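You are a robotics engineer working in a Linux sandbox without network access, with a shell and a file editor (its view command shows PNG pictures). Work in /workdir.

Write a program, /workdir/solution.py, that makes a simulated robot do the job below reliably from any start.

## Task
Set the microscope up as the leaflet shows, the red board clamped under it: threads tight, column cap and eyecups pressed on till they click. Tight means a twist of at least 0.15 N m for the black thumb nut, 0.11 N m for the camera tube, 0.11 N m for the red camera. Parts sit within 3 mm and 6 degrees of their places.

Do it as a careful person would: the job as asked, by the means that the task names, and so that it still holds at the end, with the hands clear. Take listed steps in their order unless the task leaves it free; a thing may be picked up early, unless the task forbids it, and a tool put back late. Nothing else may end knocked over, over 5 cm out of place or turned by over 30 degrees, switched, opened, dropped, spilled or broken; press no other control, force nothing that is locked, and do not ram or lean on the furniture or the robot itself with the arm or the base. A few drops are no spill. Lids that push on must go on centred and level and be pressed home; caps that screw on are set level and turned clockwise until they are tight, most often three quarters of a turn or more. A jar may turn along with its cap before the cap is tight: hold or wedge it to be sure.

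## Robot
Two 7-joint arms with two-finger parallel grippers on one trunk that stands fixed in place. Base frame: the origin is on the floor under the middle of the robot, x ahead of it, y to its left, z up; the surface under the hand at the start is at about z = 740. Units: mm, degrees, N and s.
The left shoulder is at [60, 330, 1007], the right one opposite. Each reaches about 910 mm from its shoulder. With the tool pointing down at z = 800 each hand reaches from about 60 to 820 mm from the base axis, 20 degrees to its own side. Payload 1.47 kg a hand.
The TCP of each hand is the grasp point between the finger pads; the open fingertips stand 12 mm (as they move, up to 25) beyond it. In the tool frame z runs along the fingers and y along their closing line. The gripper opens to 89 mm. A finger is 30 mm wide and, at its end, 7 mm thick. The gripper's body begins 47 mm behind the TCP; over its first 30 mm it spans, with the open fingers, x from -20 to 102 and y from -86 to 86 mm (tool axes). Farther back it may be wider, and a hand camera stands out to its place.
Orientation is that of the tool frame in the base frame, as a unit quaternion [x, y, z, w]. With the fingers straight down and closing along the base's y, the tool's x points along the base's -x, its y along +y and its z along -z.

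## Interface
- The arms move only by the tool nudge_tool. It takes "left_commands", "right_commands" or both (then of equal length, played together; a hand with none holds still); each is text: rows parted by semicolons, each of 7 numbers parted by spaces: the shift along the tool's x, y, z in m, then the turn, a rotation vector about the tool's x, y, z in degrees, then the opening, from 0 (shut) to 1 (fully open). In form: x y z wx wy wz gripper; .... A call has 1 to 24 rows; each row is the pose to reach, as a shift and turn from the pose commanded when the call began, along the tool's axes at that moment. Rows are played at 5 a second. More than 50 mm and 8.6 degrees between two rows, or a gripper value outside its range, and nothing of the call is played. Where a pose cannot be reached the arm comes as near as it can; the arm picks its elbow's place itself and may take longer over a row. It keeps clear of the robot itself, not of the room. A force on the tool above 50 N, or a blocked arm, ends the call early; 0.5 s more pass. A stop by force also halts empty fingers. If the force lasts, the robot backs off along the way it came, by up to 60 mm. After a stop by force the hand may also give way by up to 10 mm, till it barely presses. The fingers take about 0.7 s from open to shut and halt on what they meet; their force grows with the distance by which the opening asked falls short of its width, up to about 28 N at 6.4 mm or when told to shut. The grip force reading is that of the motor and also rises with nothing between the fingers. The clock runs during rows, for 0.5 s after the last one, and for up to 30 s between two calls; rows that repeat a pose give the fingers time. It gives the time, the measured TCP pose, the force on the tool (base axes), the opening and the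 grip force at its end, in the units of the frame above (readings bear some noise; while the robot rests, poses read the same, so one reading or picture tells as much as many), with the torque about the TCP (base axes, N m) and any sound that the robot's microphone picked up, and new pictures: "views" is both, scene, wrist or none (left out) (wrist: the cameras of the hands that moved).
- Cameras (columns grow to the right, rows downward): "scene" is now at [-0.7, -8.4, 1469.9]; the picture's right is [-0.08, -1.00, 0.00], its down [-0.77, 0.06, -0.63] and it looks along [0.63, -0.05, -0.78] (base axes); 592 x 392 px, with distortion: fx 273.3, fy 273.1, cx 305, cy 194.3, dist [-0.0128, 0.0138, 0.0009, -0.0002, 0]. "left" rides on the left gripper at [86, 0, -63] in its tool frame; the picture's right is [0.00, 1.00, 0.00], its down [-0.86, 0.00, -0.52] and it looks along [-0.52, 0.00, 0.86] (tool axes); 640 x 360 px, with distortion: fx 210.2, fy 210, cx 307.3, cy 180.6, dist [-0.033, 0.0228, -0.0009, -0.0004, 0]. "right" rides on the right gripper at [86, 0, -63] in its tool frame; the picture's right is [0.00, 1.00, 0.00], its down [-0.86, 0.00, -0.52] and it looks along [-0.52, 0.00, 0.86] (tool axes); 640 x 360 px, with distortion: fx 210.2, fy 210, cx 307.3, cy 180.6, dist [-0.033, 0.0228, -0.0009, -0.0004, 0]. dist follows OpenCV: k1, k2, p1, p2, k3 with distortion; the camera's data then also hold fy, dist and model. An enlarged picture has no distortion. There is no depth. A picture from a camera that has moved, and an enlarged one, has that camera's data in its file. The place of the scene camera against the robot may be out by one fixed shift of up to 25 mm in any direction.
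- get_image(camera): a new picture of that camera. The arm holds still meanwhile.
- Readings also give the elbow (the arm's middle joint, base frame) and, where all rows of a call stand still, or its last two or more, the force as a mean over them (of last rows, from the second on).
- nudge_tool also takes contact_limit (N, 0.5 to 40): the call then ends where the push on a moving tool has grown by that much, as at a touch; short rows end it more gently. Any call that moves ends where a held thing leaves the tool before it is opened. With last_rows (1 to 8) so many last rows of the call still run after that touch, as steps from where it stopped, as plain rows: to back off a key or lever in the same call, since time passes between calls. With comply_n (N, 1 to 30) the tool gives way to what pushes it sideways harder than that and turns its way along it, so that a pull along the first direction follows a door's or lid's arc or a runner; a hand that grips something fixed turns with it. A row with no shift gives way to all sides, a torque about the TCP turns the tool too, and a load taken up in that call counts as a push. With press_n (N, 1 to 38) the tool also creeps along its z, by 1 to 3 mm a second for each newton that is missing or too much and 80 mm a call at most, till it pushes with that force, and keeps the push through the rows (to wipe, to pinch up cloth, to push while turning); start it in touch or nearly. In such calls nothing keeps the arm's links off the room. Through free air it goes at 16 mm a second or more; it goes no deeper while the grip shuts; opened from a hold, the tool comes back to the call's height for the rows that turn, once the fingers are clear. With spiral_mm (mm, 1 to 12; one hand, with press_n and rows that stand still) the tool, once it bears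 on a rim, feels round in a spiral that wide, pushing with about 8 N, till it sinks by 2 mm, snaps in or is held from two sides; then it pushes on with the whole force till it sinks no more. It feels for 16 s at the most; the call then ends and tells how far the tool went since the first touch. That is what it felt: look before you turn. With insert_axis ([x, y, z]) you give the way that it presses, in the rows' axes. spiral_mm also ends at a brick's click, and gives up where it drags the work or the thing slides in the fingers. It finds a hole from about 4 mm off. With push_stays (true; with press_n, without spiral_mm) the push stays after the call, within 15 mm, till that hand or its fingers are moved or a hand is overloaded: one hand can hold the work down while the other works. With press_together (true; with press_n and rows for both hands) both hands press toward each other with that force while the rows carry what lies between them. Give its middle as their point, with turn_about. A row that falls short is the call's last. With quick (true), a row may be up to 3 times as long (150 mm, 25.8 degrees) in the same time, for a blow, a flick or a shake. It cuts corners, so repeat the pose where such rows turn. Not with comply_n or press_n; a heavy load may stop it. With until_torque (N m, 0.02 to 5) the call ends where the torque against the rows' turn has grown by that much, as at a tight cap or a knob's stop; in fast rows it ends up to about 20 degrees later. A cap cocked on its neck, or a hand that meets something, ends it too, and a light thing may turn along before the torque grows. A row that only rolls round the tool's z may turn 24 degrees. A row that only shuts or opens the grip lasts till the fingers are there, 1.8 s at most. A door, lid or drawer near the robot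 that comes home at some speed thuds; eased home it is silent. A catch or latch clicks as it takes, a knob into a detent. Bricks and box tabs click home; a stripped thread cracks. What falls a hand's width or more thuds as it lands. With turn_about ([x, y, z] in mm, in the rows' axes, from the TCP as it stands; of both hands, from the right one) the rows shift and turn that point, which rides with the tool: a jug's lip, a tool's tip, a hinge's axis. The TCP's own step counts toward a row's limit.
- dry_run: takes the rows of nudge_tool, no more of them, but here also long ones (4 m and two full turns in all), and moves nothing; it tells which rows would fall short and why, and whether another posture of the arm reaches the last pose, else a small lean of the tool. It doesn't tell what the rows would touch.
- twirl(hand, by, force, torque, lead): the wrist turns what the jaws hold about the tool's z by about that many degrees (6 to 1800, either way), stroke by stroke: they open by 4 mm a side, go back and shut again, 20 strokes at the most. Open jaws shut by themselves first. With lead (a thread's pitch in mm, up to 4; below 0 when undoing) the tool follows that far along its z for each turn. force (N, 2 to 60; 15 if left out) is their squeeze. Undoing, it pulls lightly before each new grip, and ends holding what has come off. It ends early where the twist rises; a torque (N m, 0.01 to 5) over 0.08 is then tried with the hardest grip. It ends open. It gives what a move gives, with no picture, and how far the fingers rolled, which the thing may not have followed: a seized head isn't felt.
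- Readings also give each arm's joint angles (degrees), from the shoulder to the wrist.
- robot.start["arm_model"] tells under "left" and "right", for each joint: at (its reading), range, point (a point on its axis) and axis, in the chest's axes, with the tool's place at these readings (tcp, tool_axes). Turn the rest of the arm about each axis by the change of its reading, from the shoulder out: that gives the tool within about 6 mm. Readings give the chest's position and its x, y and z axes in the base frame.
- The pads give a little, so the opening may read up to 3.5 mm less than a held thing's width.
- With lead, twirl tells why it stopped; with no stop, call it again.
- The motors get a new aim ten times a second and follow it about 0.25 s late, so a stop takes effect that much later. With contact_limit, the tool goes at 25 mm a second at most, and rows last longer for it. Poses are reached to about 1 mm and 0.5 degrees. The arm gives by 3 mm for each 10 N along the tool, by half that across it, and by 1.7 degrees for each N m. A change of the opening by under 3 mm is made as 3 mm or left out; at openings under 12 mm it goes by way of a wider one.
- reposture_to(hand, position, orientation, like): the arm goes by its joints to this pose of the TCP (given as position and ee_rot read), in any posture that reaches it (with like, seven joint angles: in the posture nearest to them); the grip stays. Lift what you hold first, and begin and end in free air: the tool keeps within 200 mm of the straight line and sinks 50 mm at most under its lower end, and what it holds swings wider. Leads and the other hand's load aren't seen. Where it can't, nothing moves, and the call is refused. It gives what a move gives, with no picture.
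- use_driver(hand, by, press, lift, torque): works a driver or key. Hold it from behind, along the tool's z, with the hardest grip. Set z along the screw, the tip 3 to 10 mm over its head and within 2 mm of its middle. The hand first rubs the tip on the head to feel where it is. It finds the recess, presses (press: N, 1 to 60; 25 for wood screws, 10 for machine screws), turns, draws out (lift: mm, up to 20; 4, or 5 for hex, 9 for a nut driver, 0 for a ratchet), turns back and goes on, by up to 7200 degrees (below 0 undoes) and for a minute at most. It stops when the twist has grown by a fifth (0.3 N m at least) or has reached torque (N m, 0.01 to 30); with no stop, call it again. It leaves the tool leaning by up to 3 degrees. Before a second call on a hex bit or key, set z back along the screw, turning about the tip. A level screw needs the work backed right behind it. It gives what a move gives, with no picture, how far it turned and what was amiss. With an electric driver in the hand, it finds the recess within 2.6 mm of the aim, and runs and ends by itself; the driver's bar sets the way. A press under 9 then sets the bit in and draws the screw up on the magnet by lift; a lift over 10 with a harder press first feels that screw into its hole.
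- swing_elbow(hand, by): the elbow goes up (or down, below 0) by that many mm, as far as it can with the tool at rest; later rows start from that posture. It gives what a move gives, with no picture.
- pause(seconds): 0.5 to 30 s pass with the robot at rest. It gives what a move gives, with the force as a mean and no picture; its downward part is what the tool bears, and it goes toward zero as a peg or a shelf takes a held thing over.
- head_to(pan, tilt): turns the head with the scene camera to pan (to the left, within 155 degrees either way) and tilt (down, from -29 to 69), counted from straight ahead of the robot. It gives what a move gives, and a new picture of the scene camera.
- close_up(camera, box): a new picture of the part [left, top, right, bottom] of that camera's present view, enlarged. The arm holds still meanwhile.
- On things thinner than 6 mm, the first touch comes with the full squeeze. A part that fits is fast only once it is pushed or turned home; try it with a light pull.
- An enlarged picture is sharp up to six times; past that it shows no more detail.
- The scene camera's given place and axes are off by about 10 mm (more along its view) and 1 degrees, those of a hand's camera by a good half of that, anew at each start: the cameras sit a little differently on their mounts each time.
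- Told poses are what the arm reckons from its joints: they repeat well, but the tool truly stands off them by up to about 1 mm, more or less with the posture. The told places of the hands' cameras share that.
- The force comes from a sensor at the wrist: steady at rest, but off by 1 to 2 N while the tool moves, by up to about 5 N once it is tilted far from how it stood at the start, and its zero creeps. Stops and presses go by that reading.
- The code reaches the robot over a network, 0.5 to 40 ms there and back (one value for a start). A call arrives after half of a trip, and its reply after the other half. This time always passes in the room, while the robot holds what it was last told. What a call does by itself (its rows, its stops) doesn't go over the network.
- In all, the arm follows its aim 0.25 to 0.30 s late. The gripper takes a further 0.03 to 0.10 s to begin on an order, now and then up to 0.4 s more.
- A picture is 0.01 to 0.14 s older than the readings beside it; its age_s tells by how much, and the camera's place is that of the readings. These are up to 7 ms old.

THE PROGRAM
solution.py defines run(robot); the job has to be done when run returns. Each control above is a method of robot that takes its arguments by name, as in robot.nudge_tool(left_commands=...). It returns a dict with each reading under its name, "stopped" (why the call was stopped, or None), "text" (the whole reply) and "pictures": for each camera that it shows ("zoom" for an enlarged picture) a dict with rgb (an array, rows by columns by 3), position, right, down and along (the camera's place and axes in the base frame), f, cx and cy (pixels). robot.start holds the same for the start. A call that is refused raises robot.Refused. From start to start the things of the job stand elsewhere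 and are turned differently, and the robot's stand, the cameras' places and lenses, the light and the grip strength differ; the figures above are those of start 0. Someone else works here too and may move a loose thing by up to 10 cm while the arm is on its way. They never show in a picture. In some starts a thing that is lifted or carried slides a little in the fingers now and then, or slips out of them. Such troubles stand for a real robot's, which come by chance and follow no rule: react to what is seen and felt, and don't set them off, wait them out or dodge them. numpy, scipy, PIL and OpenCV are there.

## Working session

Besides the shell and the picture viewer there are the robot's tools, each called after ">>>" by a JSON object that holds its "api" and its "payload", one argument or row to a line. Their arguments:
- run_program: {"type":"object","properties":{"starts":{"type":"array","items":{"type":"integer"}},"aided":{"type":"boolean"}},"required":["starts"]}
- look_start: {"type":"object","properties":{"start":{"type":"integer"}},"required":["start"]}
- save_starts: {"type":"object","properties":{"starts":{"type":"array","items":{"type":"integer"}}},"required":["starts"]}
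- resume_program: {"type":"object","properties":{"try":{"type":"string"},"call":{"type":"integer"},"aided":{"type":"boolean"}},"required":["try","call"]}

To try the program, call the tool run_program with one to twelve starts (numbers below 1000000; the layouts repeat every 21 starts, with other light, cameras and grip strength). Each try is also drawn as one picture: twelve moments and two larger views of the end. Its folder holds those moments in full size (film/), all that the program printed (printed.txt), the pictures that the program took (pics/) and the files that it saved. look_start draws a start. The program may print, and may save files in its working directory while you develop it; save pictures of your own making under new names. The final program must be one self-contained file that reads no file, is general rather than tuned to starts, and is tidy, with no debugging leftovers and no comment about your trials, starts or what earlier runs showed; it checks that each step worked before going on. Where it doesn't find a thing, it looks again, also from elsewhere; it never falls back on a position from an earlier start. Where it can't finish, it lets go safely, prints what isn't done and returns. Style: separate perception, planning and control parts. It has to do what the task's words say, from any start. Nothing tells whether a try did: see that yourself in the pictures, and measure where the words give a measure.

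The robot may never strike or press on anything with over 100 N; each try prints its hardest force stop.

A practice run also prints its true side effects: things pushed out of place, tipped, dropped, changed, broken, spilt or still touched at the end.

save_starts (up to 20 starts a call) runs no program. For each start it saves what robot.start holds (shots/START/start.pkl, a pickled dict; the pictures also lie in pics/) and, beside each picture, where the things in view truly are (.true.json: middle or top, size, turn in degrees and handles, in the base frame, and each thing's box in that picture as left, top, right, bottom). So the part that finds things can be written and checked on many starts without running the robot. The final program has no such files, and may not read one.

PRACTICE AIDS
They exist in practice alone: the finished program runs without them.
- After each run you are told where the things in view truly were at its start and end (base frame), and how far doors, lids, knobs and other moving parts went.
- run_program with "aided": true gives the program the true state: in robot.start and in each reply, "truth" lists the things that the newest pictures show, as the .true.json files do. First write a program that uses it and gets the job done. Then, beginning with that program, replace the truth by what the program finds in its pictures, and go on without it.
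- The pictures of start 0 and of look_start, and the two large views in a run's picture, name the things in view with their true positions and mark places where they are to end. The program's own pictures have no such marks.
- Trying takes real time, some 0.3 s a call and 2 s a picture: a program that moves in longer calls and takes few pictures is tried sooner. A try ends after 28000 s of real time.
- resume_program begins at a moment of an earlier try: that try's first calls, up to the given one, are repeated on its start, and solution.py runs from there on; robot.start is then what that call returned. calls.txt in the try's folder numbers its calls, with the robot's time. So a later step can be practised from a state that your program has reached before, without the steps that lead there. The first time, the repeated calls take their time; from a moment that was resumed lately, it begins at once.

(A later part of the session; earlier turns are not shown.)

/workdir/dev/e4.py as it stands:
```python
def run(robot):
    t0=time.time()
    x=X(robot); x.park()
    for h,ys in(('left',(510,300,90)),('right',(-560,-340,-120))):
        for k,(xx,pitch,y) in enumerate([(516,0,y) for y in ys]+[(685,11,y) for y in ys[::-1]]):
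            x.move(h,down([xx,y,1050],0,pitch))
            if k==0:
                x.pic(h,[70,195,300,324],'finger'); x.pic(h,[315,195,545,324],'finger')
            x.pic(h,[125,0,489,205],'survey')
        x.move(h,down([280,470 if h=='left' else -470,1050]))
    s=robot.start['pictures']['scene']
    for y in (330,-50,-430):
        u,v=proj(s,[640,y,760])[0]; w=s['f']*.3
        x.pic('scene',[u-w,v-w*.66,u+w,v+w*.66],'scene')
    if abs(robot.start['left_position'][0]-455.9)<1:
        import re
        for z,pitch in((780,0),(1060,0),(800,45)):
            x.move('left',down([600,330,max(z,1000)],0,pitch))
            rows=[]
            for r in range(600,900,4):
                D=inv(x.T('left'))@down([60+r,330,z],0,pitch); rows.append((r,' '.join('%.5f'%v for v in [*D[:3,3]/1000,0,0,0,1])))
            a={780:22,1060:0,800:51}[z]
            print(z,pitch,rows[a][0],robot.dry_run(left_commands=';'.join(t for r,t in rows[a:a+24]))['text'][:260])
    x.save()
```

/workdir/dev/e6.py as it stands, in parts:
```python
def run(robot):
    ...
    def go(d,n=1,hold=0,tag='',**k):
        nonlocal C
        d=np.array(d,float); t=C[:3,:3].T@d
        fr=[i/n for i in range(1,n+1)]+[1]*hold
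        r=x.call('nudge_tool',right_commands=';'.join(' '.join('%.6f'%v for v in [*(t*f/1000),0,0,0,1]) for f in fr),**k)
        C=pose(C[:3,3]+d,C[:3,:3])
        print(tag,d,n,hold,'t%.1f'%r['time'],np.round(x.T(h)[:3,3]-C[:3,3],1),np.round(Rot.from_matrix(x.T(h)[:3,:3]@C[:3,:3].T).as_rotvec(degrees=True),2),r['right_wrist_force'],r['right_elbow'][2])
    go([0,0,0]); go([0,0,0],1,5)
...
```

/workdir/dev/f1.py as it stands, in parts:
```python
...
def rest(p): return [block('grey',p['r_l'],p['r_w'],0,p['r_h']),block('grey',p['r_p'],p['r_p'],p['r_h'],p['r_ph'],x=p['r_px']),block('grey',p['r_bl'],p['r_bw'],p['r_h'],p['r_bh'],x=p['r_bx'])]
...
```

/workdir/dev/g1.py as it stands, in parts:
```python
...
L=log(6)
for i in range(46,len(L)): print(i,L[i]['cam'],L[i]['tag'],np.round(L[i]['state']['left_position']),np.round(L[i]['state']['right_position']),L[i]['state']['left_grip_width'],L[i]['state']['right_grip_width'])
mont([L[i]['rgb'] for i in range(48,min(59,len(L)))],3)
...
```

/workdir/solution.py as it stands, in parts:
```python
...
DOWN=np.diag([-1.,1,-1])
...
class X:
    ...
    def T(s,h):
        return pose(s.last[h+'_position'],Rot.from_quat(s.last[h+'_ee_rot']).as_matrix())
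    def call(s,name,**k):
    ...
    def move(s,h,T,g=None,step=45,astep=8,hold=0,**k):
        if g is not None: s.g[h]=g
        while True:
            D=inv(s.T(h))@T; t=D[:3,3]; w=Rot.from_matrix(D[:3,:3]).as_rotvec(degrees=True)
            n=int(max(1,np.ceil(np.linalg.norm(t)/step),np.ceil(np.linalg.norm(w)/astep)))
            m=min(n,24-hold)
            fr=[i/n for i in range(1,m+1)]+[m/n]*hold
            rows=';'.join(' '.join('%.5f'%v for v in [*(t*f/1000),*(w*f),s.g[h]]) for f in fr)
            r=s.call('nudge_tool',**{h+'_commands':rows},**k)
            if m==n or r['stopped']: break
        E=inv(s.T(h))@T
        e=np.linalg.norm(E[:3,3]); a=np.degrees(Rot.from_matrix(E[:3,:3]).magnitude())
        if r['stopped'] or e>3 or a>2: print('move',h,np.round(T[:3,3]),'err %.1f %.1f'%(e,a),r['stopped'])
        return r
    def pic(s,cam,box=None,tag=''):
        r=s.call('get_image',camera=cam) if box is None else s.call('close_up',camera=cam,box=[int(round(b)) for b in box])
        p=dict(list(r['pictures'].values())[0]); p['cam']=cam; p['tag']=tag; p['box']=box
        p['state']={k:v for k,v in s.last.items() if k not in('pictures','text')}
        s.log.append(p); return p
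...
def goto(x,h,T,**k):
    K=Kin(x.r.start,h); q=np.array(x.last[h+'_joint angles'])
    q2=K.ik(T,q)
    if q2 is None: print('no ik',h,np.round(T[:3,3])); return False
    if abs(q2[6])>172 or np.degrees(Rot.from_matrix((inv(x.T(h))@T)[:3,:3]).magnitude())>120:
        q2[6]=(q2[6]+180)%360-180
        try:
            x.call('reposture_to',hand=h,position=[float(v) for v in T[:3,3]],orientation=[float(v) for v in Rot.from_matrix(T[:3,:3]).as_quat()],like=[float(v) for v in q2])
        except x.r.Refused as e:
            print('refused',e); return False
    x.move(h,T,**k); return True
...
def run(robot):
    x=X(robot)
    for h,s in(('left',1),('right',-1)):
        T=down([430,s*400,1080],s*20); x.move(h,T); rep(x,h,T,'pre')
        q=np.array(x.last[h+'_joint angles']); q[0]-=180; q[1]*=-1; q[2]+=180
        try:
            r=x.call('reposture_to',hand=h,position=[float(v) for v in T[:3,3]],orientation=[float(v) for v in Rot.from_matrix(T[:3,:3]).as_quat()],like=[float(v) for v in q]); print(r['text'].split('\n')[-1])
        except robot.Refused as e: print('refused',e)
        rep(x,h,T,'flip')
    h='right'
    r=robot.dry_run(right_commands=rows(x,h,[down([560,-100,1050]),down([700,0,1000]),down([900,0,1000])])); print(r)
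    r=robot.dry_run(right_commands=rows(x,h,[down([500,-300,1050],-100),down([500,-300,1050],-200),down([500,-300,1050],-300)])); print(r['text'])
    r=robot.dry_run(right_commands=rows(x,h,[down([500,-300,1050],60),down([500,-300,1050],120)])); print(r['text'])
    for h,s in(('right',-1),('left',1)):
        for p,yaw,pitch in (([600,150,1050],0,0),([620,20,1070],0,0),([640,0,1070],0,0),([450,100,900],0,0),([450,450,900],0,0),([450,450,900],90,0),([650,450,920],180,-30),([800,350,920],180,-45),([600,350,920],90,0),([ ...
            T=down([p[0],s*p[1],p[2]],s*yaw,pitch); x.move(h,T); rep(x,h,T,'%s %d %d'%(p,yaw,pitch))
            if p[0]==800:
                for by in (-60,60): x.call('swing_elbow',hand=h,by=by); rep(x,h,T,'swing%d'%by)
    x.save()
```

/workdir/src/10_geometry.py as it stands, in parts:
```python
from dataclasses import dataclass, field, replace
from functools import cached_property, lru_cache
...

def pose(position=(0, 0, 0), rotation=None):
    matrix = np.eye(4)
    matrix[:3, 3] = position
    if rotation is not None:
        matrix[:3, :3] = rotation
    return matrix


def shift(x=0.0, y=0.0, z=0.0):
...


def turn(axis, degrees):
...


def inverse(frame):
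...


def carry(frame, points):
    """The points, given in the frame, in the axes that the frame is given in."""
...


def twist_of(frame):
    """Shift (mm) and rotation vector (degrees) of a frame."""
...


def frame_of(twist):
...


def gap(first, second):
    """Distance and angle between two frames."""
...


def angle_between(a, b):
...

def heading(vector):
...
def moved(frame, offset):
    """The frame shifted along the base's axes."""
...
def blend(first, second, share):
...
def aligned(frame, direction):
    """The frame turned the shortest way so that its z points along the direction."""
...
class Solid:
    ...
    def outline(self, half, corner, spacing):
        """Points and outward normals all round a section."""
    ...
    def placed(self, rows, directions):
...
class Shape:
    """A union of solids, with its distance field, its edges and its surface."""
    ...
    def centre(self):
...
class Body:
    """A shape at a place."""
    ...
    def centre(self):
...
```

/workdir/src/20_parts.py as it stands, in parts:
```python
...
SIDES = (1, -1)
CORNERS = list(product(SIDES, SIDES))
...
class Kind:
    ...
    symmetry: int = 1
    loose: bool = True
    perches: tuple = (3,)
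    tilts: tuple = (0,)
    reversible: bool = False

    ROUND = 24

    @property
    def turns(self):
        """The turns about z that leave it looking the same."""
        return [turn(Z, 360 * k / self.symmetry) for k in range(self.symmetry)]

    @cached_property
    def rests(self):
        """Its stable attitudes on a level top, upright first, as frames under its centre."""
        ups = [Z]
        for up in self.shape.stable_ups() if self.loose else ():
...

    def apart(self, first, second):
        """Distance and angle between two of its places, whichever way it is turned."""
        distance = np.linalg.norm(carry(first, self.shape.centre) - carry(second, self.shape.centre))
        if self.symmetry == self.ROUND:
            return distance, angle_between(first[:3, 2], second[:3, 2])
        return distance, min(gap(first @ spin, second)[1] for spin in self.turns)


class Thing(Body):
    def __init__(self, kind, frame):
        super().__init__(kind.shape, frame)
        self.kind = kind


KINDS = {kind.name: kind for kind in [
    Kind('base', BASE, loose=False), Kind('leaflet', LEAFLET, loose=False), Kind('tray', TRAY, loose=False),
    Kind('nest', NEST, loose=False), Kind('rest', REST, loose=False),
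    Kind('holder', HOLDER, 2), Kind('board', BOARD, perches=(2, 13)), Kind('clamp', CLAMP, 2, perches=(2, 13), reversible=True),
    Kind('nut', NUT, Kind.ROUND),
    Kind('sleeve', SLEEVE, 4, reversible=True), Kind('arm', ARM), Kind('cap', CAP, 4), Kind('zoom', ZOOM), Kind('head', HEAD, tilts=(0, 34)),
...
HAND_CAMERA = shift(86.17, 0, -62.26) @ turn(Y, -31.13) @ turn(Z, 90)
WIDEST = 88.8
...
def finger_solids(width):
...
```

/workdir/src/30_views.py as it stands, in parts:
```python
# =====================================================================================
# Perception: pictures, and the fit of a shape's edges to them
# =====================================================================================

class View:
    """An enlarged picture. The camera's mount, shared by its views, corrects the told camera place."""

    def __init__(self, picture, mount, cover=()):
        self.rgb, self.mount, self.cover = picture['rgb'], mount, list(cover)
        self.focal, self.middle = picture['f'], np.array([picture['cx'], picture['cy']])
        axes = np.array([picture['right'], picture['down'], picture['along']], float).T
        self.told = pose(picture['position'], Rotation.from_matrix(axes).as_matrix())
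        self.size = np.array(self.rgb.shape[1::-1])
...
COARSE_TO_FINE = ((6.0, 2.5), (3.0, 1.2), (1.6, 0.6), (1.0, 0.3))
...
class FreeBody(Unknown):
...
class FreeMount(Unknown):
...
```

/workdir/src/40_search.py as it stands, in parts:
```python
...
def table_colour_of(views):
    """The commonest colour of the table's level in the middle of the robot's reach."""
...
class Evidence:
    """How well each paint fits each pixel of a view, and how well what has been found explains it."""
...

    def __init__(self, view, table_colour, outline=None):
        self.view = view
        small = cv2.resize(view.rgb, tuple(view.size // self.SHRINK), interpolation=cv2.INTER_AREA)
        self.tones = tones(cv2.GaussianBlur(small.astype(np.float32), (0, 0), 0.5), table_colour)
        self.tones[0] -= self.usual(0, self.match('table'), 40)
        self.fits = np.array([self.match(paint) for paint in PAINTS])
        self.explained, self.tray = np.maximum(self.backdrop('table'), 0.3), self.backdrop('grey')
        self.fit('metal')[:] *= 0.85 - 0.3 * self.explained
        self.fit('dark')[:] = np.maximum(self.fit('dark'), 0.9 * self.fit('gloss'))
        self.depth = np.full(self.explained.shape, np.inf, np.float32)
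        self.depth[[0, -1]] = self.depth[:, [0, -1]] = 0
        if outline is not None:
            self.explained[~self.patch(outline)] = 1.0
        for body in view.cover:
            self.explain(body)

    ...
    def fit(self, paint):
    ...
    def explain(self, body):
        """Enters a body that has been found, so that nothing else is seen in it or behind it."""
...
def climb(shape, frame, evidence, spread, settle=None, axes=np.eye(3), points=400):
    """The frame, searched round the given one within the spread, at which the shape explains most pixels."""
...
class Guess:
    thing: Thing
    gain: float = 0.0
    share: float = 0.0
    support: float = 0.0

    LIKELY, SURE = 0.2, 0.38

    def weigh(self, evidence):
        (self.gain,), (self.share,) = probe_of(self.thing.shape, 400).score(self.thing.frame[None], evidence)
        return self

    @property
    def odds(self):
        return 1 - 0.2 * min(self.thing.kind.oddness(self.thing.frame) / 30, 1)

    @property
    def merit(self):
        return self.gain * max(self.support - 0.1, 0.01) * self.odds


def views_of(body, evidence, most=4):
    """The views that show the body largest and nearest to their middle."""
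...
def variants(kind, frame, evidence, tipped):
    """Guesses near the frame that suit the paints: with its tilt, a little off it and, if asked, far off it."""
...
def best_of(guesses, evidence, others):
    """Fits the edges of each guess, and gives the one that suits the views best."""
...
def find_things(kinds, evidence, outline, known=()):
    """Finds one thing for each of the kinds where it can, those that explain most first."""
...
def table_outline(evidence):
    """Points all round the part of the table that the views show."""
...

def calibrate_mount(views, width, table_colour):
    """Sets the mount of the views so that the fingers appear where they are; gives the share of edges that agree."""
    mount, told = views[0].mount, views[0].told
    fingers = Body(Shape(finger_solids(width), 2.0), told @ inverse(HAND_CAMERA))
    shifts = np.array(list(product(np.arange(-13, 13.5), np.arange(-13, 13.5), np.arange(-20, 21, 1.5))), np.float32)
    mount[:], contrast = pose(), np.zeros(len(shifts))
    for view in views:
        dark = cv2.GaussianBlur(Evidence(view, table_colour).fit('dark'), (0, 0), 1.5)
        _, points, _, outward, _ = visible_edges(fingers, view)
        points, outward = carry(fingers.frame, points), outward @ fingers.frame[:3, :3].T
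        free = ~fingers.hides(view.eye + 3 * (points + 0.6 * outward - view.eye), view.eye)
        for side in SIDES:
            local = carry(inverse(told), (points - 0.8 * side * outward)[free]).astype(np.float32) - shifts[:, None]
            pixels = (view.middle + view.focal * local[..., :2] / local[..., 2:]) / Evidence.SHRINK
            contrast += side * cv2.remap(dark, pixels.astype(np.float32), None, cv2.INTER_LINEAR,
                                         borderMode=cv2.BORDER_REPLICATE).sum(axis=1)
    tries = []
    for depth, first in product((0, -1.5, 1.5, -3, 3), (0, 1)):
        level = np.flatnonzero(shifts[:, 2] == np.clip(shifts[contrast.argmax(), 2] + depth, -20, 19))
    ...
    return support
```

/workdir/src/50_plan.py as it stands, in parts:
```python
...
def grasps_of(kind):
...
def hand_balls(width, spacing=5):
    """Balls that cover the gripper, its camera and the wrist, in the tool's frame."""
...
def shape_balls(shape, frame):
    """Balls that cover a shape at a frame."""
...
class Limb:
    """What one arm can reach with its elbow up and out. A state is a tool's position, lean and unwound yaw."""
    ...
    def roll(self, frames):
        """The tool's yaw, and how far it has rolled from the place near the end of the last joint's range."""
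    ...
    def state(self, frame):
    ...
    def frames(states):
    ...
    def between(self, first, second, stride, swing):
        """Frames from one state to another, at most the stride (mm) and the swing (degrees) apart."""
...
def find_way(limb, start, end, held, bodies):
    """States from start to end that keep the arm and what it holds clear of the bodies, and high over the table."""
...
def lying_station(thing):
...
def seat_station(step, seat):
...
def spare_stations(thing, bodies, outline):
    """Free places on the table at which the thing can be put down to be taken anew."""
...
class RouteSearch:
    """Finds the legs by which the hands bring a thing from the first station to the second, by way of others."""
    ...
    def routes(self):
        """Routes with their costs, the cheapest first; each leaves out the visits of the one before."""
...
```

View /tmp/m.png

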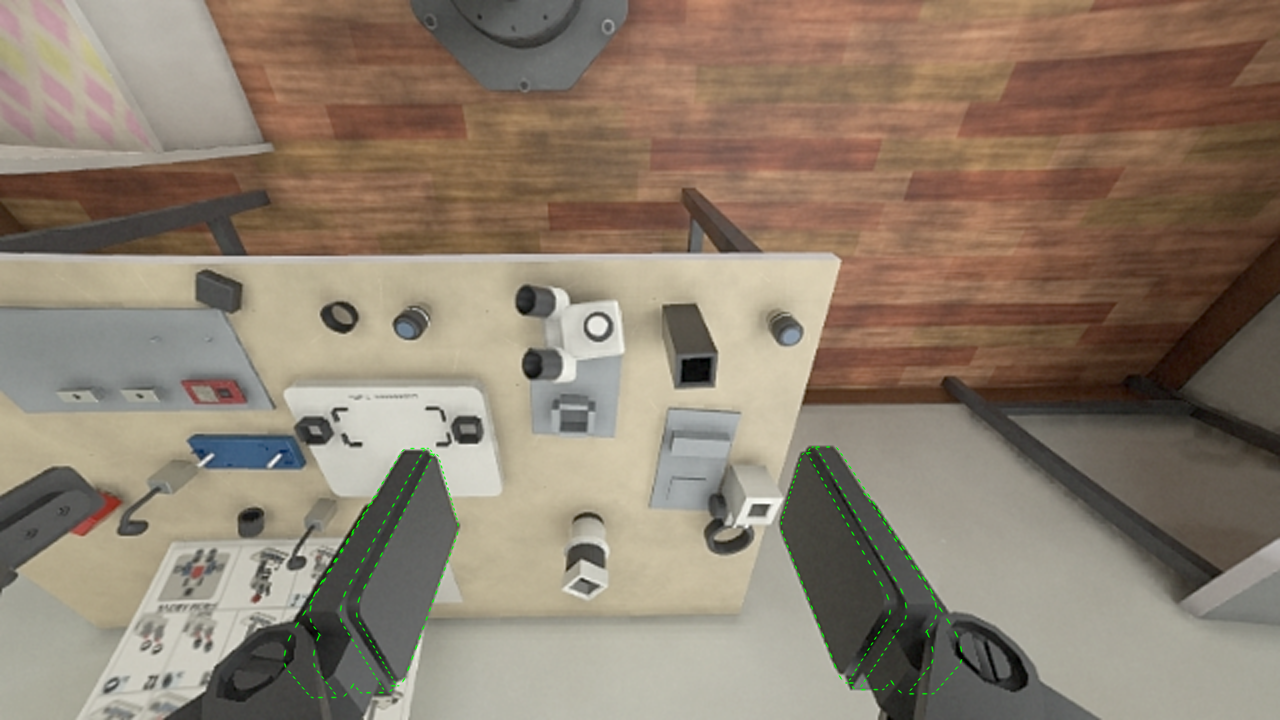

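```bash
cd /workdir/src; cat > 45_scene.py <<'E'


# =====================================================================================
# Perception: what is known of the table, kept up to date by close looks
# =====================================================================================

FIXTURES = [kind for kind in KINDS.values() if not kind.loose]


class Scene:
    def __init__(self):
        self.things, self.placed, self.outline = [], {}, None

    def others(self, *things):
        return [thing for thing in self.things if thing not in things]

    def loose(self, kind):
        return [thing for thing in self.things if thing.kind is kind and thing not in self.placed.values()]

    def evidence(self, views, explained):
        evidence = [Evidence(view, view.camera.table_colour, self.outline) for view in views]
        for item, body in product(evidence, explained):
            item.explain(body)
        return evidence

    def find_fixtures(self, views, finger_views):
        """Finds the table and what stands fixed on it, and with their help how the cameras sit."""
        cameras = {view.camera for view in views}
        for camera in cameras:
            camera.table_colour = table_colour_of([view for view in views if view.camera is camera])
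            calibrate_mount([view for view in finger_views if view.camera is camera])
        self.outline = table_outline(self.evidence(views, ()))
        evidence = self.evidence(views, ())
        self.things = [guess.thing for guess in find_things(FIXTURES, evidence, self.outline)]
        self.placed = {thing.kind.name: thing for thing in self.things if thing.kind.name == 'base'}
        flat = [thing for thing in self.things if thing.kind.name != 'leaflet']
        sightings = [(thing, view) for thing in flat for view in views_of(thing, evidence, len(views))]
        sightings += [(view.cover[0], view.uncovered()) for view in finger_views]
        unknowns = [FreeMount(camera.mount) for camera in cameras]
        unknowns += [FreeBody([thing], (8, 8, 0.5, 0.1, 0.1, 3)) for thing in flat]
        fit_edges(sightings, unknowns, stages=COARSE_TO_FINE + COARSE_TO_FINE[-1:])

    def find_loose(self, kinds, views):
        """Forgets the loose things and finds them anew."""
        known = [thing for thing in self.things if not thing.kind.loose or thing in self.placed.values()]
        found = find_things(kinds, self.evidence(views, known), self.outline, known)
        self.things = known + [guess.thing for guess in found]

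    def refit(self, thing, views):
        """Fits a lying thing to close views; tells whether it is there."""
        others = self.others(thing)
        evidence = self.evidence(views, others)
        guess = best_of([Guess(Thing(thing.kind, thing.frame))], evidence, others)
        if guess.support < Guess.CLEAR:
            guess = best_of([guess, *variants(thing.kind, thing.frame, evidence, True)], evidence, others)
        there = guess.support > Guess.LIKELY and guess.share > 0.02
        if there:
            thing.frame = guess.thing.frame
            self.level(thing, views)
        return there

    def level(self, thing, views):
        """A thing that is seen nearly in one of its stable attitudes is taken to be exactly so."""
        middle = pose(thing.centre)
        for up in (rest[2, :3] for rest in thing.kind.rests):
            if angle_between(thing.frame[:3, :3] @ up, Z) < 3:
                swing = inverse(aligned(pose(), thing.frame[:3, :3] @ up))
                thing.frame = middle @ swing @ inverse(middle) @ thing.frame
                fit_edges([(thing, view) for view in views], [FreeBody([thing], (2, 2, 1, 0.01, 0.01, 3))],
                          self.others(thing), COARSE_TO_FINE[2:])

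    def refit_held(self, thing, view):
        """Fits a thing between the pads, where it can only have slid or turned; tells whether it is there."""
        tool, others = view.tool, self.others(thing)
        guesses = []
        for slide in (0, 6):
            trial = Thing(thing.kind, thing.frame)
            if slide:
                spread = (slide, 0, slide, 0, 2 * slide, 0)
                trial.frame = climb(trial.shape, trial.frame, self.evidence([view], others), spread, axes=tool[:3, :3])
            free = FreeBody([trial], (1.5, 0.4, 0.8, 0.6, 1.5, 0.6), tool)
            guesses.append((fit_edges([(trial, view)], [free], others, COARSE_TO_FINE[1:]), trial.frame))
            if guesses[0][0] > Guess.CLEAR:
                break
        support, thing.frame = max(guesses, key=lambda guess: guess[0])
        return support > Guess.LIKELY

    def refit_stand(self, views, parent):
        """Fits what has been set up so far as a whole, and then the parent's own play."""
        stand = list(self.placed.values())
        whole = FreeBody(stand, (2, 2, 1, 0.2, 0.2, 1), pose(parent.centre))
        support = fit_edges(list(product(stand, views)), [whole], self.others(*stand), COARSE_TO_FINE[1:])
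        if parent.kind.loose:
            fit_edges([(parent, view) for view in views], [FreeBody([parent], (0.4, 0.4, 0.2, 0.3, 0.3, 0.5))],
                      self.others(parent), COARSE_TO_FINE[2:])
        return support > Guess.LIKELY
E
cat > 60_control.py <<'E'


# =====================================================================================
# Control: one hand, with its camera and its senses
# =====================================================================================

class Trouble(Exception):
    """Something went otherwise than planned."""


class Hand:
    """The aim is where the tool would be without a load; the rows of a call count from there."""

    MOST_ROWS, SWING, GIVE = 24, 7.0, np.array([0.15, 0.15, 0.3])
    POSTURE = [-112, 44, 127, 116, -34, 94, -110]

    def __init__(self, robot, limb):
        self.robot, self.limb, self.name = robot, limb, limb.name
        self.camera = Camera(robot.start['pictures'][self.name])
        self.read(robot.start)
        self.aim, self.opening = self.frame, WIDEST

    def read(self, reply):
        def reading(name):
            return np.array(reply[f'{self.name}_{name}'], float)
        self.frame = pose(reading('position'), Rotation.from_quat(reading('ee_rot')).as_matrix())
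        self.force, self.torque, self.width = reading('wrist_force'), reading('ft_torque'), float(reading('grip_width'))
        self.stopped, self.text = reply['stopped'], reply['text']

    def rows(self, frames):
        twists = [twist_of(inverse(self.aim) @ frame) / (1000, 1000, 1000, 1, 1, 1) for frame in frames]
        text = ';'.join(' '.join(f'{value:.5f}' for value in (*twist, self.opening / WIDEST)) for twist in twists)
        return {f'{self.name}_commands': text}

    def play(self, frames, loaded=False, **options):
        """Sends the tool through the frames; tells whether it got to the last without a stop."""
        for first in range(0, len(frames), self.MOST_ROWS):
            part = frames[first:first + self.MOST_ROWS]
            self.read(self.robot.nudge_tool(**self.rows(part), **options))
            distance, angle = gap(part[-1], self.frame)
            if self.stopped or 'press_n' in options or distance > (15 if loaded else 2) or angle > 3:
                self.aim = self.frame
            else:
                self.aim = part[-1] if loaded else blend(part[-1], self.frame, 0.5)
            if self.stopped or distance > 15:
                return False
        return True

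    def steps(self, start, end, stride):
        distance, angle = gap(start, end)
        count = int(max(distance / stride, angle / self.SWING)) + 1
        return [blend(start, end, (k + 1) / count) for k in range(count)]

    def glide(self, target, stride=30.0, **options):
        return self.play(self.steps(self.aim, target, stride), **options)

    def travel(self, target, bodies, load=None):
        """Takes the tool to the target round the bodies, with the thing that it holds."""
        balls = hand_balls(round(max(self.opening, self.width)), 12)
        if load:
            held = inverse(self.frame) @ load.frame
            balls = np.vstack([balls, shape_balls(load.shape, held)])
        states = find_way(self.limb, self.aim, target, balls, bodies)
        if states is None:
            raise Trouble('no free way')
        legs = [self.limb.between(*ends, 30 if load else 40, self.SWING)[1:] for ends in zip(states, states[1:])]
        arrived = self.play(np.concatenate(legs))
        if load:
            load.frame = self.frame @ held
        if not arrived:
            raise Trouble('the arm did not get there')

    def take_posture(self):
        """Puts the elbow up and out, where the hand stands."""
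        self.read(self.robot.reposture_to(
            hand=self.name, position=self.aim[:3, 3].tolist(), like=self.POSTURE,
            orientation=Rotation.from_matrix(self.aim[:3, :3]).as_quat().tolist()))
        self.aim = self.frame

    def set_opening(self, opening):
        self.opening = float(np.clip(opening, 0, WIDEST))
        self.play([self.aim], loaded=True)

    def yield_to(self, force):
        """Moves as far as the arm is bent by this force, so that it no longer pushes."""
        self.play([self.aim @ pose(self.GIVE * (force @ self.aim[:3, :3]))], loaded=True)
        self.aim = self.frame

    def view(self, box):
        picture = self.robot.close_up(camera=self.name, box=[int(round(side)) for side in box])['pictures']['zoom']
        return View(picture, self.camera, self.width)

    def view_of(self, points):
        return self.view(self.camera.box_round(carry(inverse(self.frame), points)))
E
cat > 70_job.py <<'E'


# =====================================================================================
# Control: the job
# =====================================================================================

SURVEY_BOX, FINGER_BOXES = (125, 0, 489, 205), ((70, 195, 300, 324), (315, 195, 545, 324))
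SURVEY_LANES = {'left': (510, 300, 90), 'right': (-560, -340, -120)}


def surroundings(body, margin):
    """The corners of a box round the body."""
    points = carry(body.frame, body.shape.hull)
    return np.vstack([points + margin * side * axis for side in SIDES for axis in (X, Y, Z)])


class Job:
    def __init__(self, robot):
        self.hands = [Hand(robot, Limb(name, (60, 330 * side, 1007))) for name, side in zip(('left', 'right'), SIDES)]
        self.scene = Scene()

    def hand_of(self, leg):
        return next(hand for hand in self.hands if hand.limb is leg.limb)

    def go_home(self, hand):
        hand.travel(hand.limb.home, self.scene.things)
        hand.opening = WIDEST
        hand.take_posture()

    def first_survey(self):
        for hand in self.hands:
            self.go_home(hand)
        finger_views = []
        views = self.survey_views(finger_views)
        self.scene.find_fixtures(views, finger_views)
        self.scene.find_loose([KINDS[step.kind] for step in STEPS], views)

    def survey_views(self, finger_views=None):
        views = []
        for hand in self.hands:
            lanes = SURVEY_LANES[hand.name]
            spots = [(516, y, 0) for y in lanes] + [(685, y, 11) for y in lanes[::-1]]
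            for index, (x, y, pitch) in enumerate(spots):
                hand.travel(shift(x, y, 1050) @ turn(Y, -pitch) @ DOWN, self.scene.things)
                if finger_views is not None and index == 0:
                    finger_views += [hand.view(box) for box in FINGER_BOXES]
                views.append(hand.view(SURVEY_BOX))
            self.go_home(hand)
        return views

    def plan(self, thing, goal):
        holds = [(hand.limb, grasp) for hand in self.hands for grasp in grasps_of(thing.kind)]
        bodies, stations = self.scene.others(thing), [lying_station(thing), goal]
        legs, cost = next(RouteSearch(thing.kind, stations, holds, bodies).routes(), (None, np.inf))
        if cost > 10:
            stations += spare_stations(thing, bodies, self.scene.outline)
            legs, cost = next(RouteSearch(thing.kind, stations, holds, bodies).routes(), (None, np.inf))
        if legs is None:
            raise Trouble('no hand can take it')
        return legs[0]

    def revised(self, leg, thing):
        """The same leg for the thing as it is now known to lie, if that is still free."""
        frame = thing.kind.nearest(thing.frame, leg.pick.frame)
        station = replace(leg.pick.station, frames=[frame])
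        search = RouteSearch(thing.kind, [station], [(leg.limb, leg.grasp)], self.scene.others(thing))
        cost, visit = search.visit(station, leg.limb, leg.grasp, frame)
        if np.isinf(cost + search.hopes[0].min()) or gap(frame, leg.pick.frame)[0] > 15:
            return None
        return replace(leg, pick=visit)

    def approach(self, thing, goal):
        """Brings a hand close over the thing, looking at it on the way; gives the leg that it begins."""
        leg, busy = None, None
        for _ in range(5):
            leg = leg or self.plan(thing, goal)
            hand = self.hand_of(leg)
            if busy not in (None, hand):
                self.go_home(busy)
            busy, views = hand, []
            hand.travel(leg.pick.hover, self.scene.things)
            for back in (None, 65):
                if back:
                    hand.opening = leg.pick.opening
                    hand.glide(leg.pick.tool @ shift(z=-back))
                views.append(hand.view_of(surroundings(thing, 6 if back else 20)))
                if not self.scene.refit(thing, views):
                    raise Trouble('it is not where it was')
                leg = self.revised(leg, thing)
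                if leg is None:
                    break
            else:
                return leg
        raise Trouble('no grasp holds up to a close look')

    def pick(self, leg, thing):
        hand, visit = self.hand_of(leg), leg.pick
        hand.opening = visit.opening
        hand.glide(visit.tool @ shift(z=-30))
        way = hand.steps(hand.aim, visit.tool @ shift(z=-4), 4) + hand.steps(visit.tool @ shift(z=-4), visit.tool, 1.5)
        if not hand.play(way, contact_limit=6):
            raise Trouble('the fingers met something')
        hand.set_opening(0)
        if abs(hand.width - leg.grasp.width) > 5:
            raise Trouble('the fingers did not get hold of it')
        off = twist_of(inverse(hand.frame) @ visit.tool) * (1, 0, 1, 0, 1, 0)
        held = frame_of(off) @ inverse(leg.grasp.tool)
        hand.glide(visit.lifted, stride=10)
        thing.frame = hand.frame @ held

    def sight(self, hand, thing, parent=None, mouth=None):
        """Looks how the thing sits in the fingers, and where its seat is; gives the tool in the thing's frame."""
        if not self.scene.refit_held(thing, hand.view_of(surroundings(thing, 8))):
            raise Trouble('it is not seen in the fingers')
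        if parent:
            views = [hand.view_of(carry(mouth, [(x * reach, y * reach, 0) for x, y in CORNERS])) for reach in (45, 130)]
            if not self.scene.refit_stand(views, parent):
                raise Trouble('the microscope is not where it was')
        return inverse(thing.frame) @ hand.frame

    def lower(self, hand, target, axis, guided):
        """Lowers the held thing along the axis till it bears; gives how far it is from the target."""
        heights = sorted({*np.arange(guided + 3, guided - 4, -1.2), *np.linspace(guided - 4, 3, 8 * (guided > 12)),
                          *np.arange(min(3, guided - 4), -3.5, -1.0)}, reverse=True)
        hand.glide(moved(target, axis * (guided + 5)), stride=12)
        hand.play([moved(target, axis * height) for height in heights], contact_limit=5)
        return (hand.frame[:3, 3] - target[:3, 3]) @ axis

    def release(self, hand, visit):
        hand.set_opening(visit.opening)
        hand.glide(hand.aim @ shift(z=-visit.station.standoff), stride=15)

    def put_down(self, leg, thing):
        hand, visit = self.hand_of(leg), leg.put
        hand.travel(visit.lifted, self.scene.others(thing), thing)
        tool = self.sight(hand, thing)
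        self.lower(hand, visit.frame @ tool, Z, 3)
        thing.frame = visit.frame
        self.release(hand, visit)

    def install(self, leg, thing, step):
        hand, visit, parent = self.hand_of(leg), leg.put, self.scene.placed[step.parent]
        spun = inverse(parent.frame) @ visit.frame
        hand.travel(visit.lifted, self.scene.others(thing), thing)
        tool = self.sight(hand, thing, parent, visit.frame @ shift(z=step.guided))
        seat = parent.frame @ spun
        axis, free = seat[:3, 2], hand.force
        left = self.lower(hand, seat @ tool, axis, step.guided)
        if left > 2.5 and not (step.twist or step.clicks):
            hand.play([hand.aim] * 3, press_n=10, spiral_mm=4, insert_axis=(-axis @ hand.aim[:3, :3]).tolist())
            hand.yield_to(hand.force - free)
            left = self.lower(hand, moved(hand.frame, -axis * ((hand.frame - seat @ tool)[:3, 3] @ axis)), axis, 0)
        if step.clicks:
            hand.play([hand.aim] * 15, press_n=35, insert_axis=(-axis @ hand.aim[:3, :3]).tolist())
        if step.twist:
            self.screw(hand, visit, tool, step, free)
        else:
            hand.yield_to(hand.force - free)
        thing.frame = hand.frame @ inverse(tool) @ shift(z=-step.drop)
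        self.release(hand, visit)
        self.scene.placed[step.name] = thing
        self.check(hand, thing, step)

    def screw(self, hand, visit, tool, step, free):
        for _ in range(16):
            start = hand.aim @ inverse(tool)
            stroke = [start @ turn(Z, -STROKE * share) @ shift(z=-0.3 * share) @ tool for share in np.linspace(0, 1, 25)[1:]]
            if not hand.play(stroke, loaded=True, until_torque=1.3 * step.twist):
                break
            hand.set_opening(visit.opening)
            back = [start @ turn(Z, -STROKE * share) @ shift(z=-0.3) @ tool for share in np.linspace(1, 0, 14)[1:]]
            hand.play(back, loaded=True)
            hand.set_opening(0)

    def check(self, hand, thing, step):
        parent = self.scene.placed[step.parent]
        view = hand.view_of(surroundings(thing, 15))
        free = FreeBody([thing], (1, 1, 1, 1.5, 1.5, 2))
        fit_edges([(thing, view)], [free], self.scene.others(thing), COARSE_TO_FINE[1:])
        return thing.kind.apart(thing.frame, parent.frame @ step.seat)

    def do(self, step):
        kind = KINDS[step.kind]
        thing = max(self.scene.loose(kind), key=lambda thing: thing.centre[1])
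        while step.name not in self.scene.placed:
            goal = seat_station(step, self.scene.placed[step.parent].frame @ step.seat)
            leg = self.approach(thing, goal)
            self.pick(leg, thing)
            if leg.put.station.final:
                self.install(leg, thing, step)
            else:
                self.put_down(leg, thing)
            self.go_home(self.hand_of(leg))


def run(robot):
    job = Job(robot)
    job.first_survey()
    for step in STEPS:
        job.do(step)
E
python3 - <<'E'
import re
p='/workdir/src/30_views.py'; s=open(p).read()
old=s[s.index('class View:'):s.index('    @property\n    def frame(self):')]
new='''class Camera:
    """A hand's camera. Its mount corrects the place that it is told to have."""

    SIZE = np.array([640, 360])

    def __init__(self, picture):
        self.focal, self.middle = picture['f'], np.array([picture['cx'], picture['cy']])
        self.mount, self.table_colour = pose(), None

    def box_round(self, points):
        """The part of its picture that shows these points of the tool's frame."""
        local = carry(inverse(HAND_CAMERA @ self.mount), points)
        pixels = (self.middle + self.focal * local[:, :2] / np.maximum(local[:, 2:], 20)).clip(0, self.SIZE)
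        half = np.clip((np.ptp(pixels, axis=0) / self.SIZE).max(), 1 / 6, 0.9) * self.SIZE / 2
        middle = ((pixels.min(axis=0) + pixels.max(axis=0)) / 2).clip(half, self.SIZE - half)
        return [*(middle - half), *(middle + half)]


@lru_cache(maxsize=50)
def fingers_at(width):
    return Shape(finger_solids(width), 2.0)


class View:
    """An enlarged picture from a hand whose fingers, at this opening, cover a part of it."""

    def __init__(self, picture, camera, width):
        self.rgb, self.camera, self.mount = picture['rgb'], camera, camera.mount
        self.focal, self.middle = picture['f'], np.array([picture['cx'], picture['cy']])
        axes = np.array([picture['right'], picture['down'], picture['along']], float).T
        self.told = pose(picture['position'], Rotation.from_matrix(axes).as_matrix())
        self.tool = self.told @ inverse(HAND_CAMERA)
        self.size, self.cover = np.array(self.rgb.shape[1::-1]), [Body(fingers_at(width), self.tool)]

    def uncovered(self):
        view = copy(self)
        view.cover = []
        return view

'''
s=s.replace(old,new); open(p,'w').write(s)
p='/workdir/src/10_geometry.py'; s=open(p).read()
s=s.replace('from dataclasses','from copy import copy\nfrom dataclasses',1); open(p,'w').write(s)
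p='/workdir/src/40_search.py'; s=open(p).read()
s=s.replace('''def calibrate_mount(views, width, table_colour):''','def calibrate_mount(views):')
s=s.replace('''    mount, told = views[0].mount, views[0].told
    fingers = Body(Shape(finger_solids(width), 2.0), told @ inverse(HAND_CAMERA))
''','''    mount, told, fingers = views[0].mount, views[0].told, views[0].cover[0]
    views = [view.uncovered() for view in views]
''')
s=s.replace("Evidence(view, table_colour).fit('dark')","Evidence(view).fit('dark')")
s=s.replace("def __init__(self, view, table_colour, outline=None):","def __init__(self, view, outline=None):")
s=s.replace("(0, 0), 0.5), table_colour)","(0, 0), 0.5), view.camera.table_colour)")
s=s.replace("LIKELY, SURE = 0.2, 0.38","LIKELY, SURE, CLEAR = 0.2, 0.38, 0.5")
open(p,'w').write(s)
p='/workdir/src/45_scene.py'; s=open(p).read()
s=s.replace("Evidence(view, view.camera.table_colour, self.outline)","Evidence(view, self.outline)"); open(p,'w').write(s)
p='/workdir/src/20_parts.py'; s=open(p).read()
s=s.replace('''    def apart(self, first, second):''','''    def nearest(self, frame, model):
        """The frame for the same place that is most like the model."""
        if self.reversible and frame[:3, 2] @ model[:3, 2] < 0:
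            frame = frame @ pose(self.shape.centre) @ turn(X, 180) @ pose(-self.shape.centre)
        if self.symmetry == self.ROUND:
            return frame @ turn(Z, heading(model[:3, 0] @ frame[:3, :3]))
        return min((frame @ spin for spin in self.turns), key=lambda like: gap(like, model)[1])

    def apart(self, first, second):''')
open(p,'w').write(s)
E
cat > /workdir/dev/harness.py <<'E'


# ---------------- development harness (not part of the final program) ----------------
import pickle as _pk, base64 as _b64, time as _tm, traceback as _tb, zlib as _z
np.set_printoptions(precision=1, suppress=True, linewidth=200)
class _Dev:
    n = 0; replies = []; states = {}; shots = []; f = None; t0 = _tm.time(); job = None; npic = 0; quiet = False
def say(*a):
    if _Dev.f: print(*a, file=_Dev.f, flush=True)
def _v(a, k=1): return '(' + ' '.join('%.*f' % (k, x) for x in a) + ')'
class _Rec:
    def __init__(s, robot): s.robot = robot; s.start = robot.start; s.Refused = robot.Refused
    def __getattr__(s, name):
        def call(**k):
            _Dev.n += 1
            try: r = getattr(s.robot, name)(**k)
            except s.Refused as e:
                _Dev.replies.append((name, k, str(e))); say('  #%d REFUSED' % _Dev.n, name, e); raise
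            q = dict(r); q['pictures'] = {c: {a: b for a, b in p.items() if a != 'rgb'} for c, p in r.get('pictures', {}).items()}
            _Dev.replies.append((name, k, q))
            if name == 'close_up':
                _Dev.npic += 1; r['pictures']['zoom']['index'] = _Dev.npic - 1
            h = k.get('hand') or ('left' if 'left_commands' in k else 'right' if 'right_commands' in k else None)
            if h and h + '_position' in r:
                extra = [l for l in r['text'].split('\n') if l and not l.startswith(('left_', 'right_', 'time', 'chest', 'head pan'))]
                opts = {a: b for a, b in k.items() if not a.endswith('commands') and a not in ('hand', 'position', 'orientation', 'like', 'insert_axis')}
                say('  #%d t%.0f %s %s%s p%s F%s T%s w%.1f g%.0f %s %s' % (_Dev.n, r['time'], name[:5], h[0], k.get(h + '_commands', '').count(';') + 1, _v(r[h + '_position']), _v(r[h + '_wrist_force']), _v(r[h + '_ft_torque'], 2), r[h + '_grip_width'], r[h + '_grip_force'], opts or '', ' | '.join(extra)[:330]))
            return r
        return call
def _state(job):
    sc = job.scene
    return dict(n=_Dev.n, npic=_Dev.npic, things=[(t.kind.name, t.frame.tolist()) for t in sc.things], placed={k: sc.things.index(t) for k, t in sc.placed.items()}, outline=sc.outline.tolist(),
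                hands=[dict(mount=h.camera.mount.tolist(), colour=h.camera.table_colour.tolist(), aim=h.aim.tolist(), opening=h.opening, focal=h.camera.focal, middle=h.camera.middle.tolist()) for h in job.hands])
def _restore(job, st):
    sc = job.scene; sc.things = [Thing(KINDS[n], np.array(f)) for n, f in st['things']]; sc.placed = {k: sc.things[i] for k, i in st['placed'].items()}; sc.outline = np.array(st['outline'])
    for h, d in zip(job.hands, st['hands']):
        h.camera.mount[:] = d['mount']; h.camera.table_colour = np.array(d['colour']); h.aim = np.array(d['aim']); h.opening = d['opening']; h.camera.focal = d['focal']; h.camera.middle = np.array(d['middle'])
    _Dev.n = st['n']
_vinit = View.__init__
def _vi(s, picture, *a):
    _vinit(s, picture, *a); s.index = picture.get('index'); s.meta = ({k: v for k, v in picture.items() if k != 'rgb'}, a[1])
View.__init__ = _vi
_fit = fit_edges
def fit_edges(*a, **k):
    _Dev.q = _fit(*a, **k); _Dev.qs.append(_Dev.q); return _Dev.q
_Dev.qs = []
def _shot(tag, views, things):
    for v in views: _Dev.shots.append(dict(tag=tag, n=_Dev.n, index=v.index, meta=v.meta, mount=v.mount.copy(), things=[(t.kind.name, t.frame.copy()) for t in things], others=[(t.kind.name, t.frame.copy()) for t in _Dev.job.scene.others(*things)]))
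def _wrap(cls, name):
    def deco(f):
        if not hasattr(cls, name): return
        old = getattr(cls, name)
        def new(*a, **k):
            _Dev.qs = []; return f(old, *a, **k)
        setattr(cls, name, new)
    return deco
def _qs(): return 'q' + _v(_Dev.qs[-9:], 2)
@_wrap(Scene, 'refit')
def _(old, s, thing, views):
    f = thing.frame.copy(); r = old(s, thing, views); _shot('lie ' + thing.kind.name, views[-1:], [thing])
    say(' refit', thing.kind.name, r, _v(thing.centre), 'tilt %.1f' % angle_between(thing.frame[:3, 2], Z), 'd', _v(thing.centre - carry(f, thing.shape.centre)), 'a%.1f' % thing.kind.apart(f, thing.frame)[1], _qs(), 'shot', len(_Dev.shots) - 1); return r
@_wrap(Scene, 'refit_held')
def _(old, s, thing, view):
    f = thing.frame.copy(); r = old(s, thing, view); _shot('held ' + thing.kind.name, [view], [thing])
    say(' held', r, _v(twist_of(inverse(view.tool) @ thing.frame @ inverse(f) @ view.tool)), _qs(), 'shot', len(_Dev.shots) - 1); return r
@_wrap(Scene, 'refit_stand')
def _(old, s, views, parent):
    f = parent.frame.copy(); r = old(s, views, parent); _shot('stand', views, list(s.placed.values()))
    say(' stand', r, _v(twist_of(inverse(f) @ parent.frame)), 'base', _v(twist_of(s.placed['base'].frame)), _qs(), 'shot', len(_Dev.shots) - 1); return r
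@_wrap(Scene, 'find_loose')
def _(old, s, kinds, views):
    t = _tm.time(); r = old(s, kinds, views); _shot('survey', views, s.things)
    say(' survey %.0fs' % (_tm.time() - t), len(s.things), '; '.join('%s%s t%.0f' % (t.kind.name, _v(t.centre, 0), angle_between(t.frame[:3, 2], Z)) for t in s.things))
    say(' mounts', [_v(twist_of(h.camera.mount), 2) for h in _Dev.job.hands]); return r
def _desc(l):
    def v(x):
        s = l.limb.state(x.tool); return '(%d,%d,%d l%d r%d o%d)' % (*x.frame[:3, 3], np.hypot(*s[3:5]), l.limb.roll(x.tool)[1], x.opening)
    return '%s w%d g%d/%.1f %s>%s' % (l.limb.name, l.grasp.width, angle_between(l.grasp.tool[:3, 2], -Z), l.grasp.cost, v(l.pick), v(l.put))
@_wrap(Job, 'plan')
def _(old, s, *a, **k):
    t = _tm.time(); r = old(s, *a, **k); say(' plan %.1fs' % (_tm.time() - t), _desc(r)); return r
@_wrap(Job, 'lower')
def _(old, s, *a, **k):
    r = old(s, *a, **k); say(' lower left %.1f' % r); return r
_vo = Hand.view
def _view(s, box):
    _Dev.last = _vo(s, box); return _Dev.last
Hand.view = _view
@_wrap(Job, 'check')
def _(old, s, hand, thing, step):
    f = thing.frame.copy(); r = old(s, hand, thing, step); _shot('check', [_Dev.last], [thing, s.scene.placed[step.parent]])
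    seat = s.scene.placed[step.parent].frame @ step.seat
    say(' check', r, 'felt', _v(twist_of(inverse(seat) @ thing.kind.nearest(f, seat))), 'seen', _v(twist_of(inverse(seat) @ thing.kind.nearest(thing.frame, seat))), _qs(), 'shot', len(_Dev.shots) - 1); return r
@_wrap(Job, 'do')
def _(old, s, step):
    if step.name in s.scene.placed: return True
    _Dev.states.setdefault(step.name, _state(s)); say('== %s  call %d  real %.0fs' % (step.name, _Dev.n, _tm.time() - _Dev.t0))
    if step.name == UNTIL: raise SystemExit
    return old(s, step)
@_wrap(Job, '__init__')
def _(old, s, robot):
    old(s, robot); _Dev.job = s
@_wrap(Job, 'first_survey')
def _(old, s):
    return _restore(s, STATE) if STATE else old(s)
_run = run
def run(robot):
    if not _Dev.f: _Dev.f = open('log.txt', 'w')
    rec = _Rec(robot); start = dict(robot.start)
    if STATE: start['pictures'] = {n: dict(f=210, cx=320, cy=180) for n in ('left', 'right')}; rec.start = start
    try: _run(rec)
    except SystemExit: pass
    except Exception: say(_tb.format_exc()); print(_tb.format_exc()[-400:])
    finally:
        start['pictures'] = {c: {a: b for a, b in p.items() if a != 'rgb'} for c, p in start['pictures'].items()}
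        if not _Dev.quiet: _pk.dump(dict(start=start, replies=_Dev.replies, states=_Dev.states, shots=_Dev.shots, resumed=STATE), open('rec.pkl', 'wb'))
        print('calls', _Dev.n, 'placed', len(_Dev.job.scene.placed) - 1, 'real %.0fs' % (_tm.time() - _Dev.t0))
E
cat > /workdir/dev/build.py <<'E'
"""build.py final | build.py dev [until=STEP] [from=RUN_DIR_PREFIX:STEP] [extra=FILE]"""
import sys,glob,pickle
src=''.join(open(f).read() for f in sorted(glob.glob('/workdir/src/*.py')))
if sys.argv[1]=='dev':
    o=dict(a.split('=',1) for a in sys.argv[2:]); st=None
    if 'from' in o:
        r,step=o['from'].split(':'); d=glob.glob('/workdir/runs/%s*'%r)[0]
        st=pickle.load(open(d+'/rec.pkl','rb'))['states'][step]; print('resume try',d.split('/')[-1],'call',st['n'])
    src+='\nUNTIL=%r\nSTATE=%r\n'%(o.get('until'),st)+open('/workdir/dev/harness.py').read()
    if 'extra' in o: src+=open(o['extra']).read()
open('/workdir/solution.py','w').write(src); compile(src,'solution.py','exec')
E
cd /workdir/dev; python3 build.py dev until=sleeve; df -h /workdir | tail -1; python3 -m pyflakes ../solution.py 2>&1 | head
```

```text
/dev/vda        252G  2.1G   80G   3% /
python3.13: No module named pyflakes
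```

>>> {"api": "run_program", "payload": {
  "starts": [0]
}}

```text
start 0: the program ran to its end; ended at 144 s after 83 calls; force stops 0; side effects: ms clamp0 is still touched; picture: runs/012_start0/film.png
truly, at the start (base frame, mm): blue board holder middle [656.0, -306.0, 757.0], turned -91.0 degrees; red logic board middle [552.0, -295.0, 755.0], turned -90.0 degrees; toe clamp middle [552.0, -375.0, 757.0], turned -90.0 degrees; toe clamp middle [552.0, -442.0, 757.0], turned -90.0 degrees; height sleeve middle [465.0, 262.0, 795.0], turned 3.0 degrees; focus arm middle [771.0, 369.0, 774.0], turned 81.0 degrees; zoom body middle [820.0, 143.0, 794.0], turned -128.0 degrees; binocular head middle [458.0, 147.0, 785.0], turned 8.0 degrees; eyepiece middle [463.0, 372.0, 764.0], turned 115.0 degrees; eyepiece middle [453.0, -24.0, 764.0], turned 3.0 degrees; spot lamp middle [700.0, -414.0, 787.0], turned -12.0 degrees; spot lamp middle [781.0, -247.0, 787.0], turned -15.0 degrees; black thumb nut middle [814.0, -65.0, 746.0], turned -76.0 degrees; black thumb nut middle [498.0, -590.0, 746.0], turned 148.0 degrees; column cap middle [426.0, -233.0, 748.0], turned -29.0 degrees; rubber eyecup middle [578.0, -616.0, 747.0], turned 32.0 degrees
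truly, at the end (base frame, mm): blue board holder middle [602.0, -89.0, 777.0], turned -90.0 degrees; red logic board middle [602.0, -90.0, 776.0], turned -90.0 degrees; toe clamp middle [553.0, -381.0, 757.0], turned -90.0 degrees; toe clamp middle [552.0, -442.0, 757.0], turned -90.0 degrees; height sleeve middle [465.0, 262.0, 795.0], turned 3.0 degrees; focus arm middle [771.0, 369.0, 774.0], turned 81.0 degrees; zoom body middle [820.0, 143.0, 794.0], turned -128.0 degrees; binocular head middle [458.0, 147.0, 785.0], turned 8.0 degrees; eyepiece middle [463.0, 372.0, 764.0], turned 115.0 degrees; eyepiece middle [453.0, -24.0, 764.0], turned 3.0 degrees; spot lamp middle [700.0, -414.0, 787.0], turned -12.0 degrees; spot lamp middle [781.0, -247.0, 787.0], turned -15.0 degrees; black thumb nut middle [814.0, -65.0, 746.0], turned -76.0 degrees; black thumb nut middle [498.0, -590.0, 746.0], turned 148.0 degrees; column cap middle [426.0, -233.0, 748.0], turned -29.0 degrees; rubber eyecup middle [578.0, -616.0, 747.0], turned 32.0 degrees
1947, in new
    _Dev.qs = []; return f(old, *a, **k)
                         ~^^^^^^^^^^^^^^
  File "solution.py", line 1992, in _
    return old(s, step)
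  File "solution.py", line 1878, in do
    self.pick(leg, thing)
    ~~~~~~~~~^^^^^^^^^^^^
  File "solution.py", line 1795, in pick
    raise Trouble('the fingers did not get hold of it')
<run_path>.Trouble: the fingers did not get hold of it

calls 83 placed 2 real 188s
```

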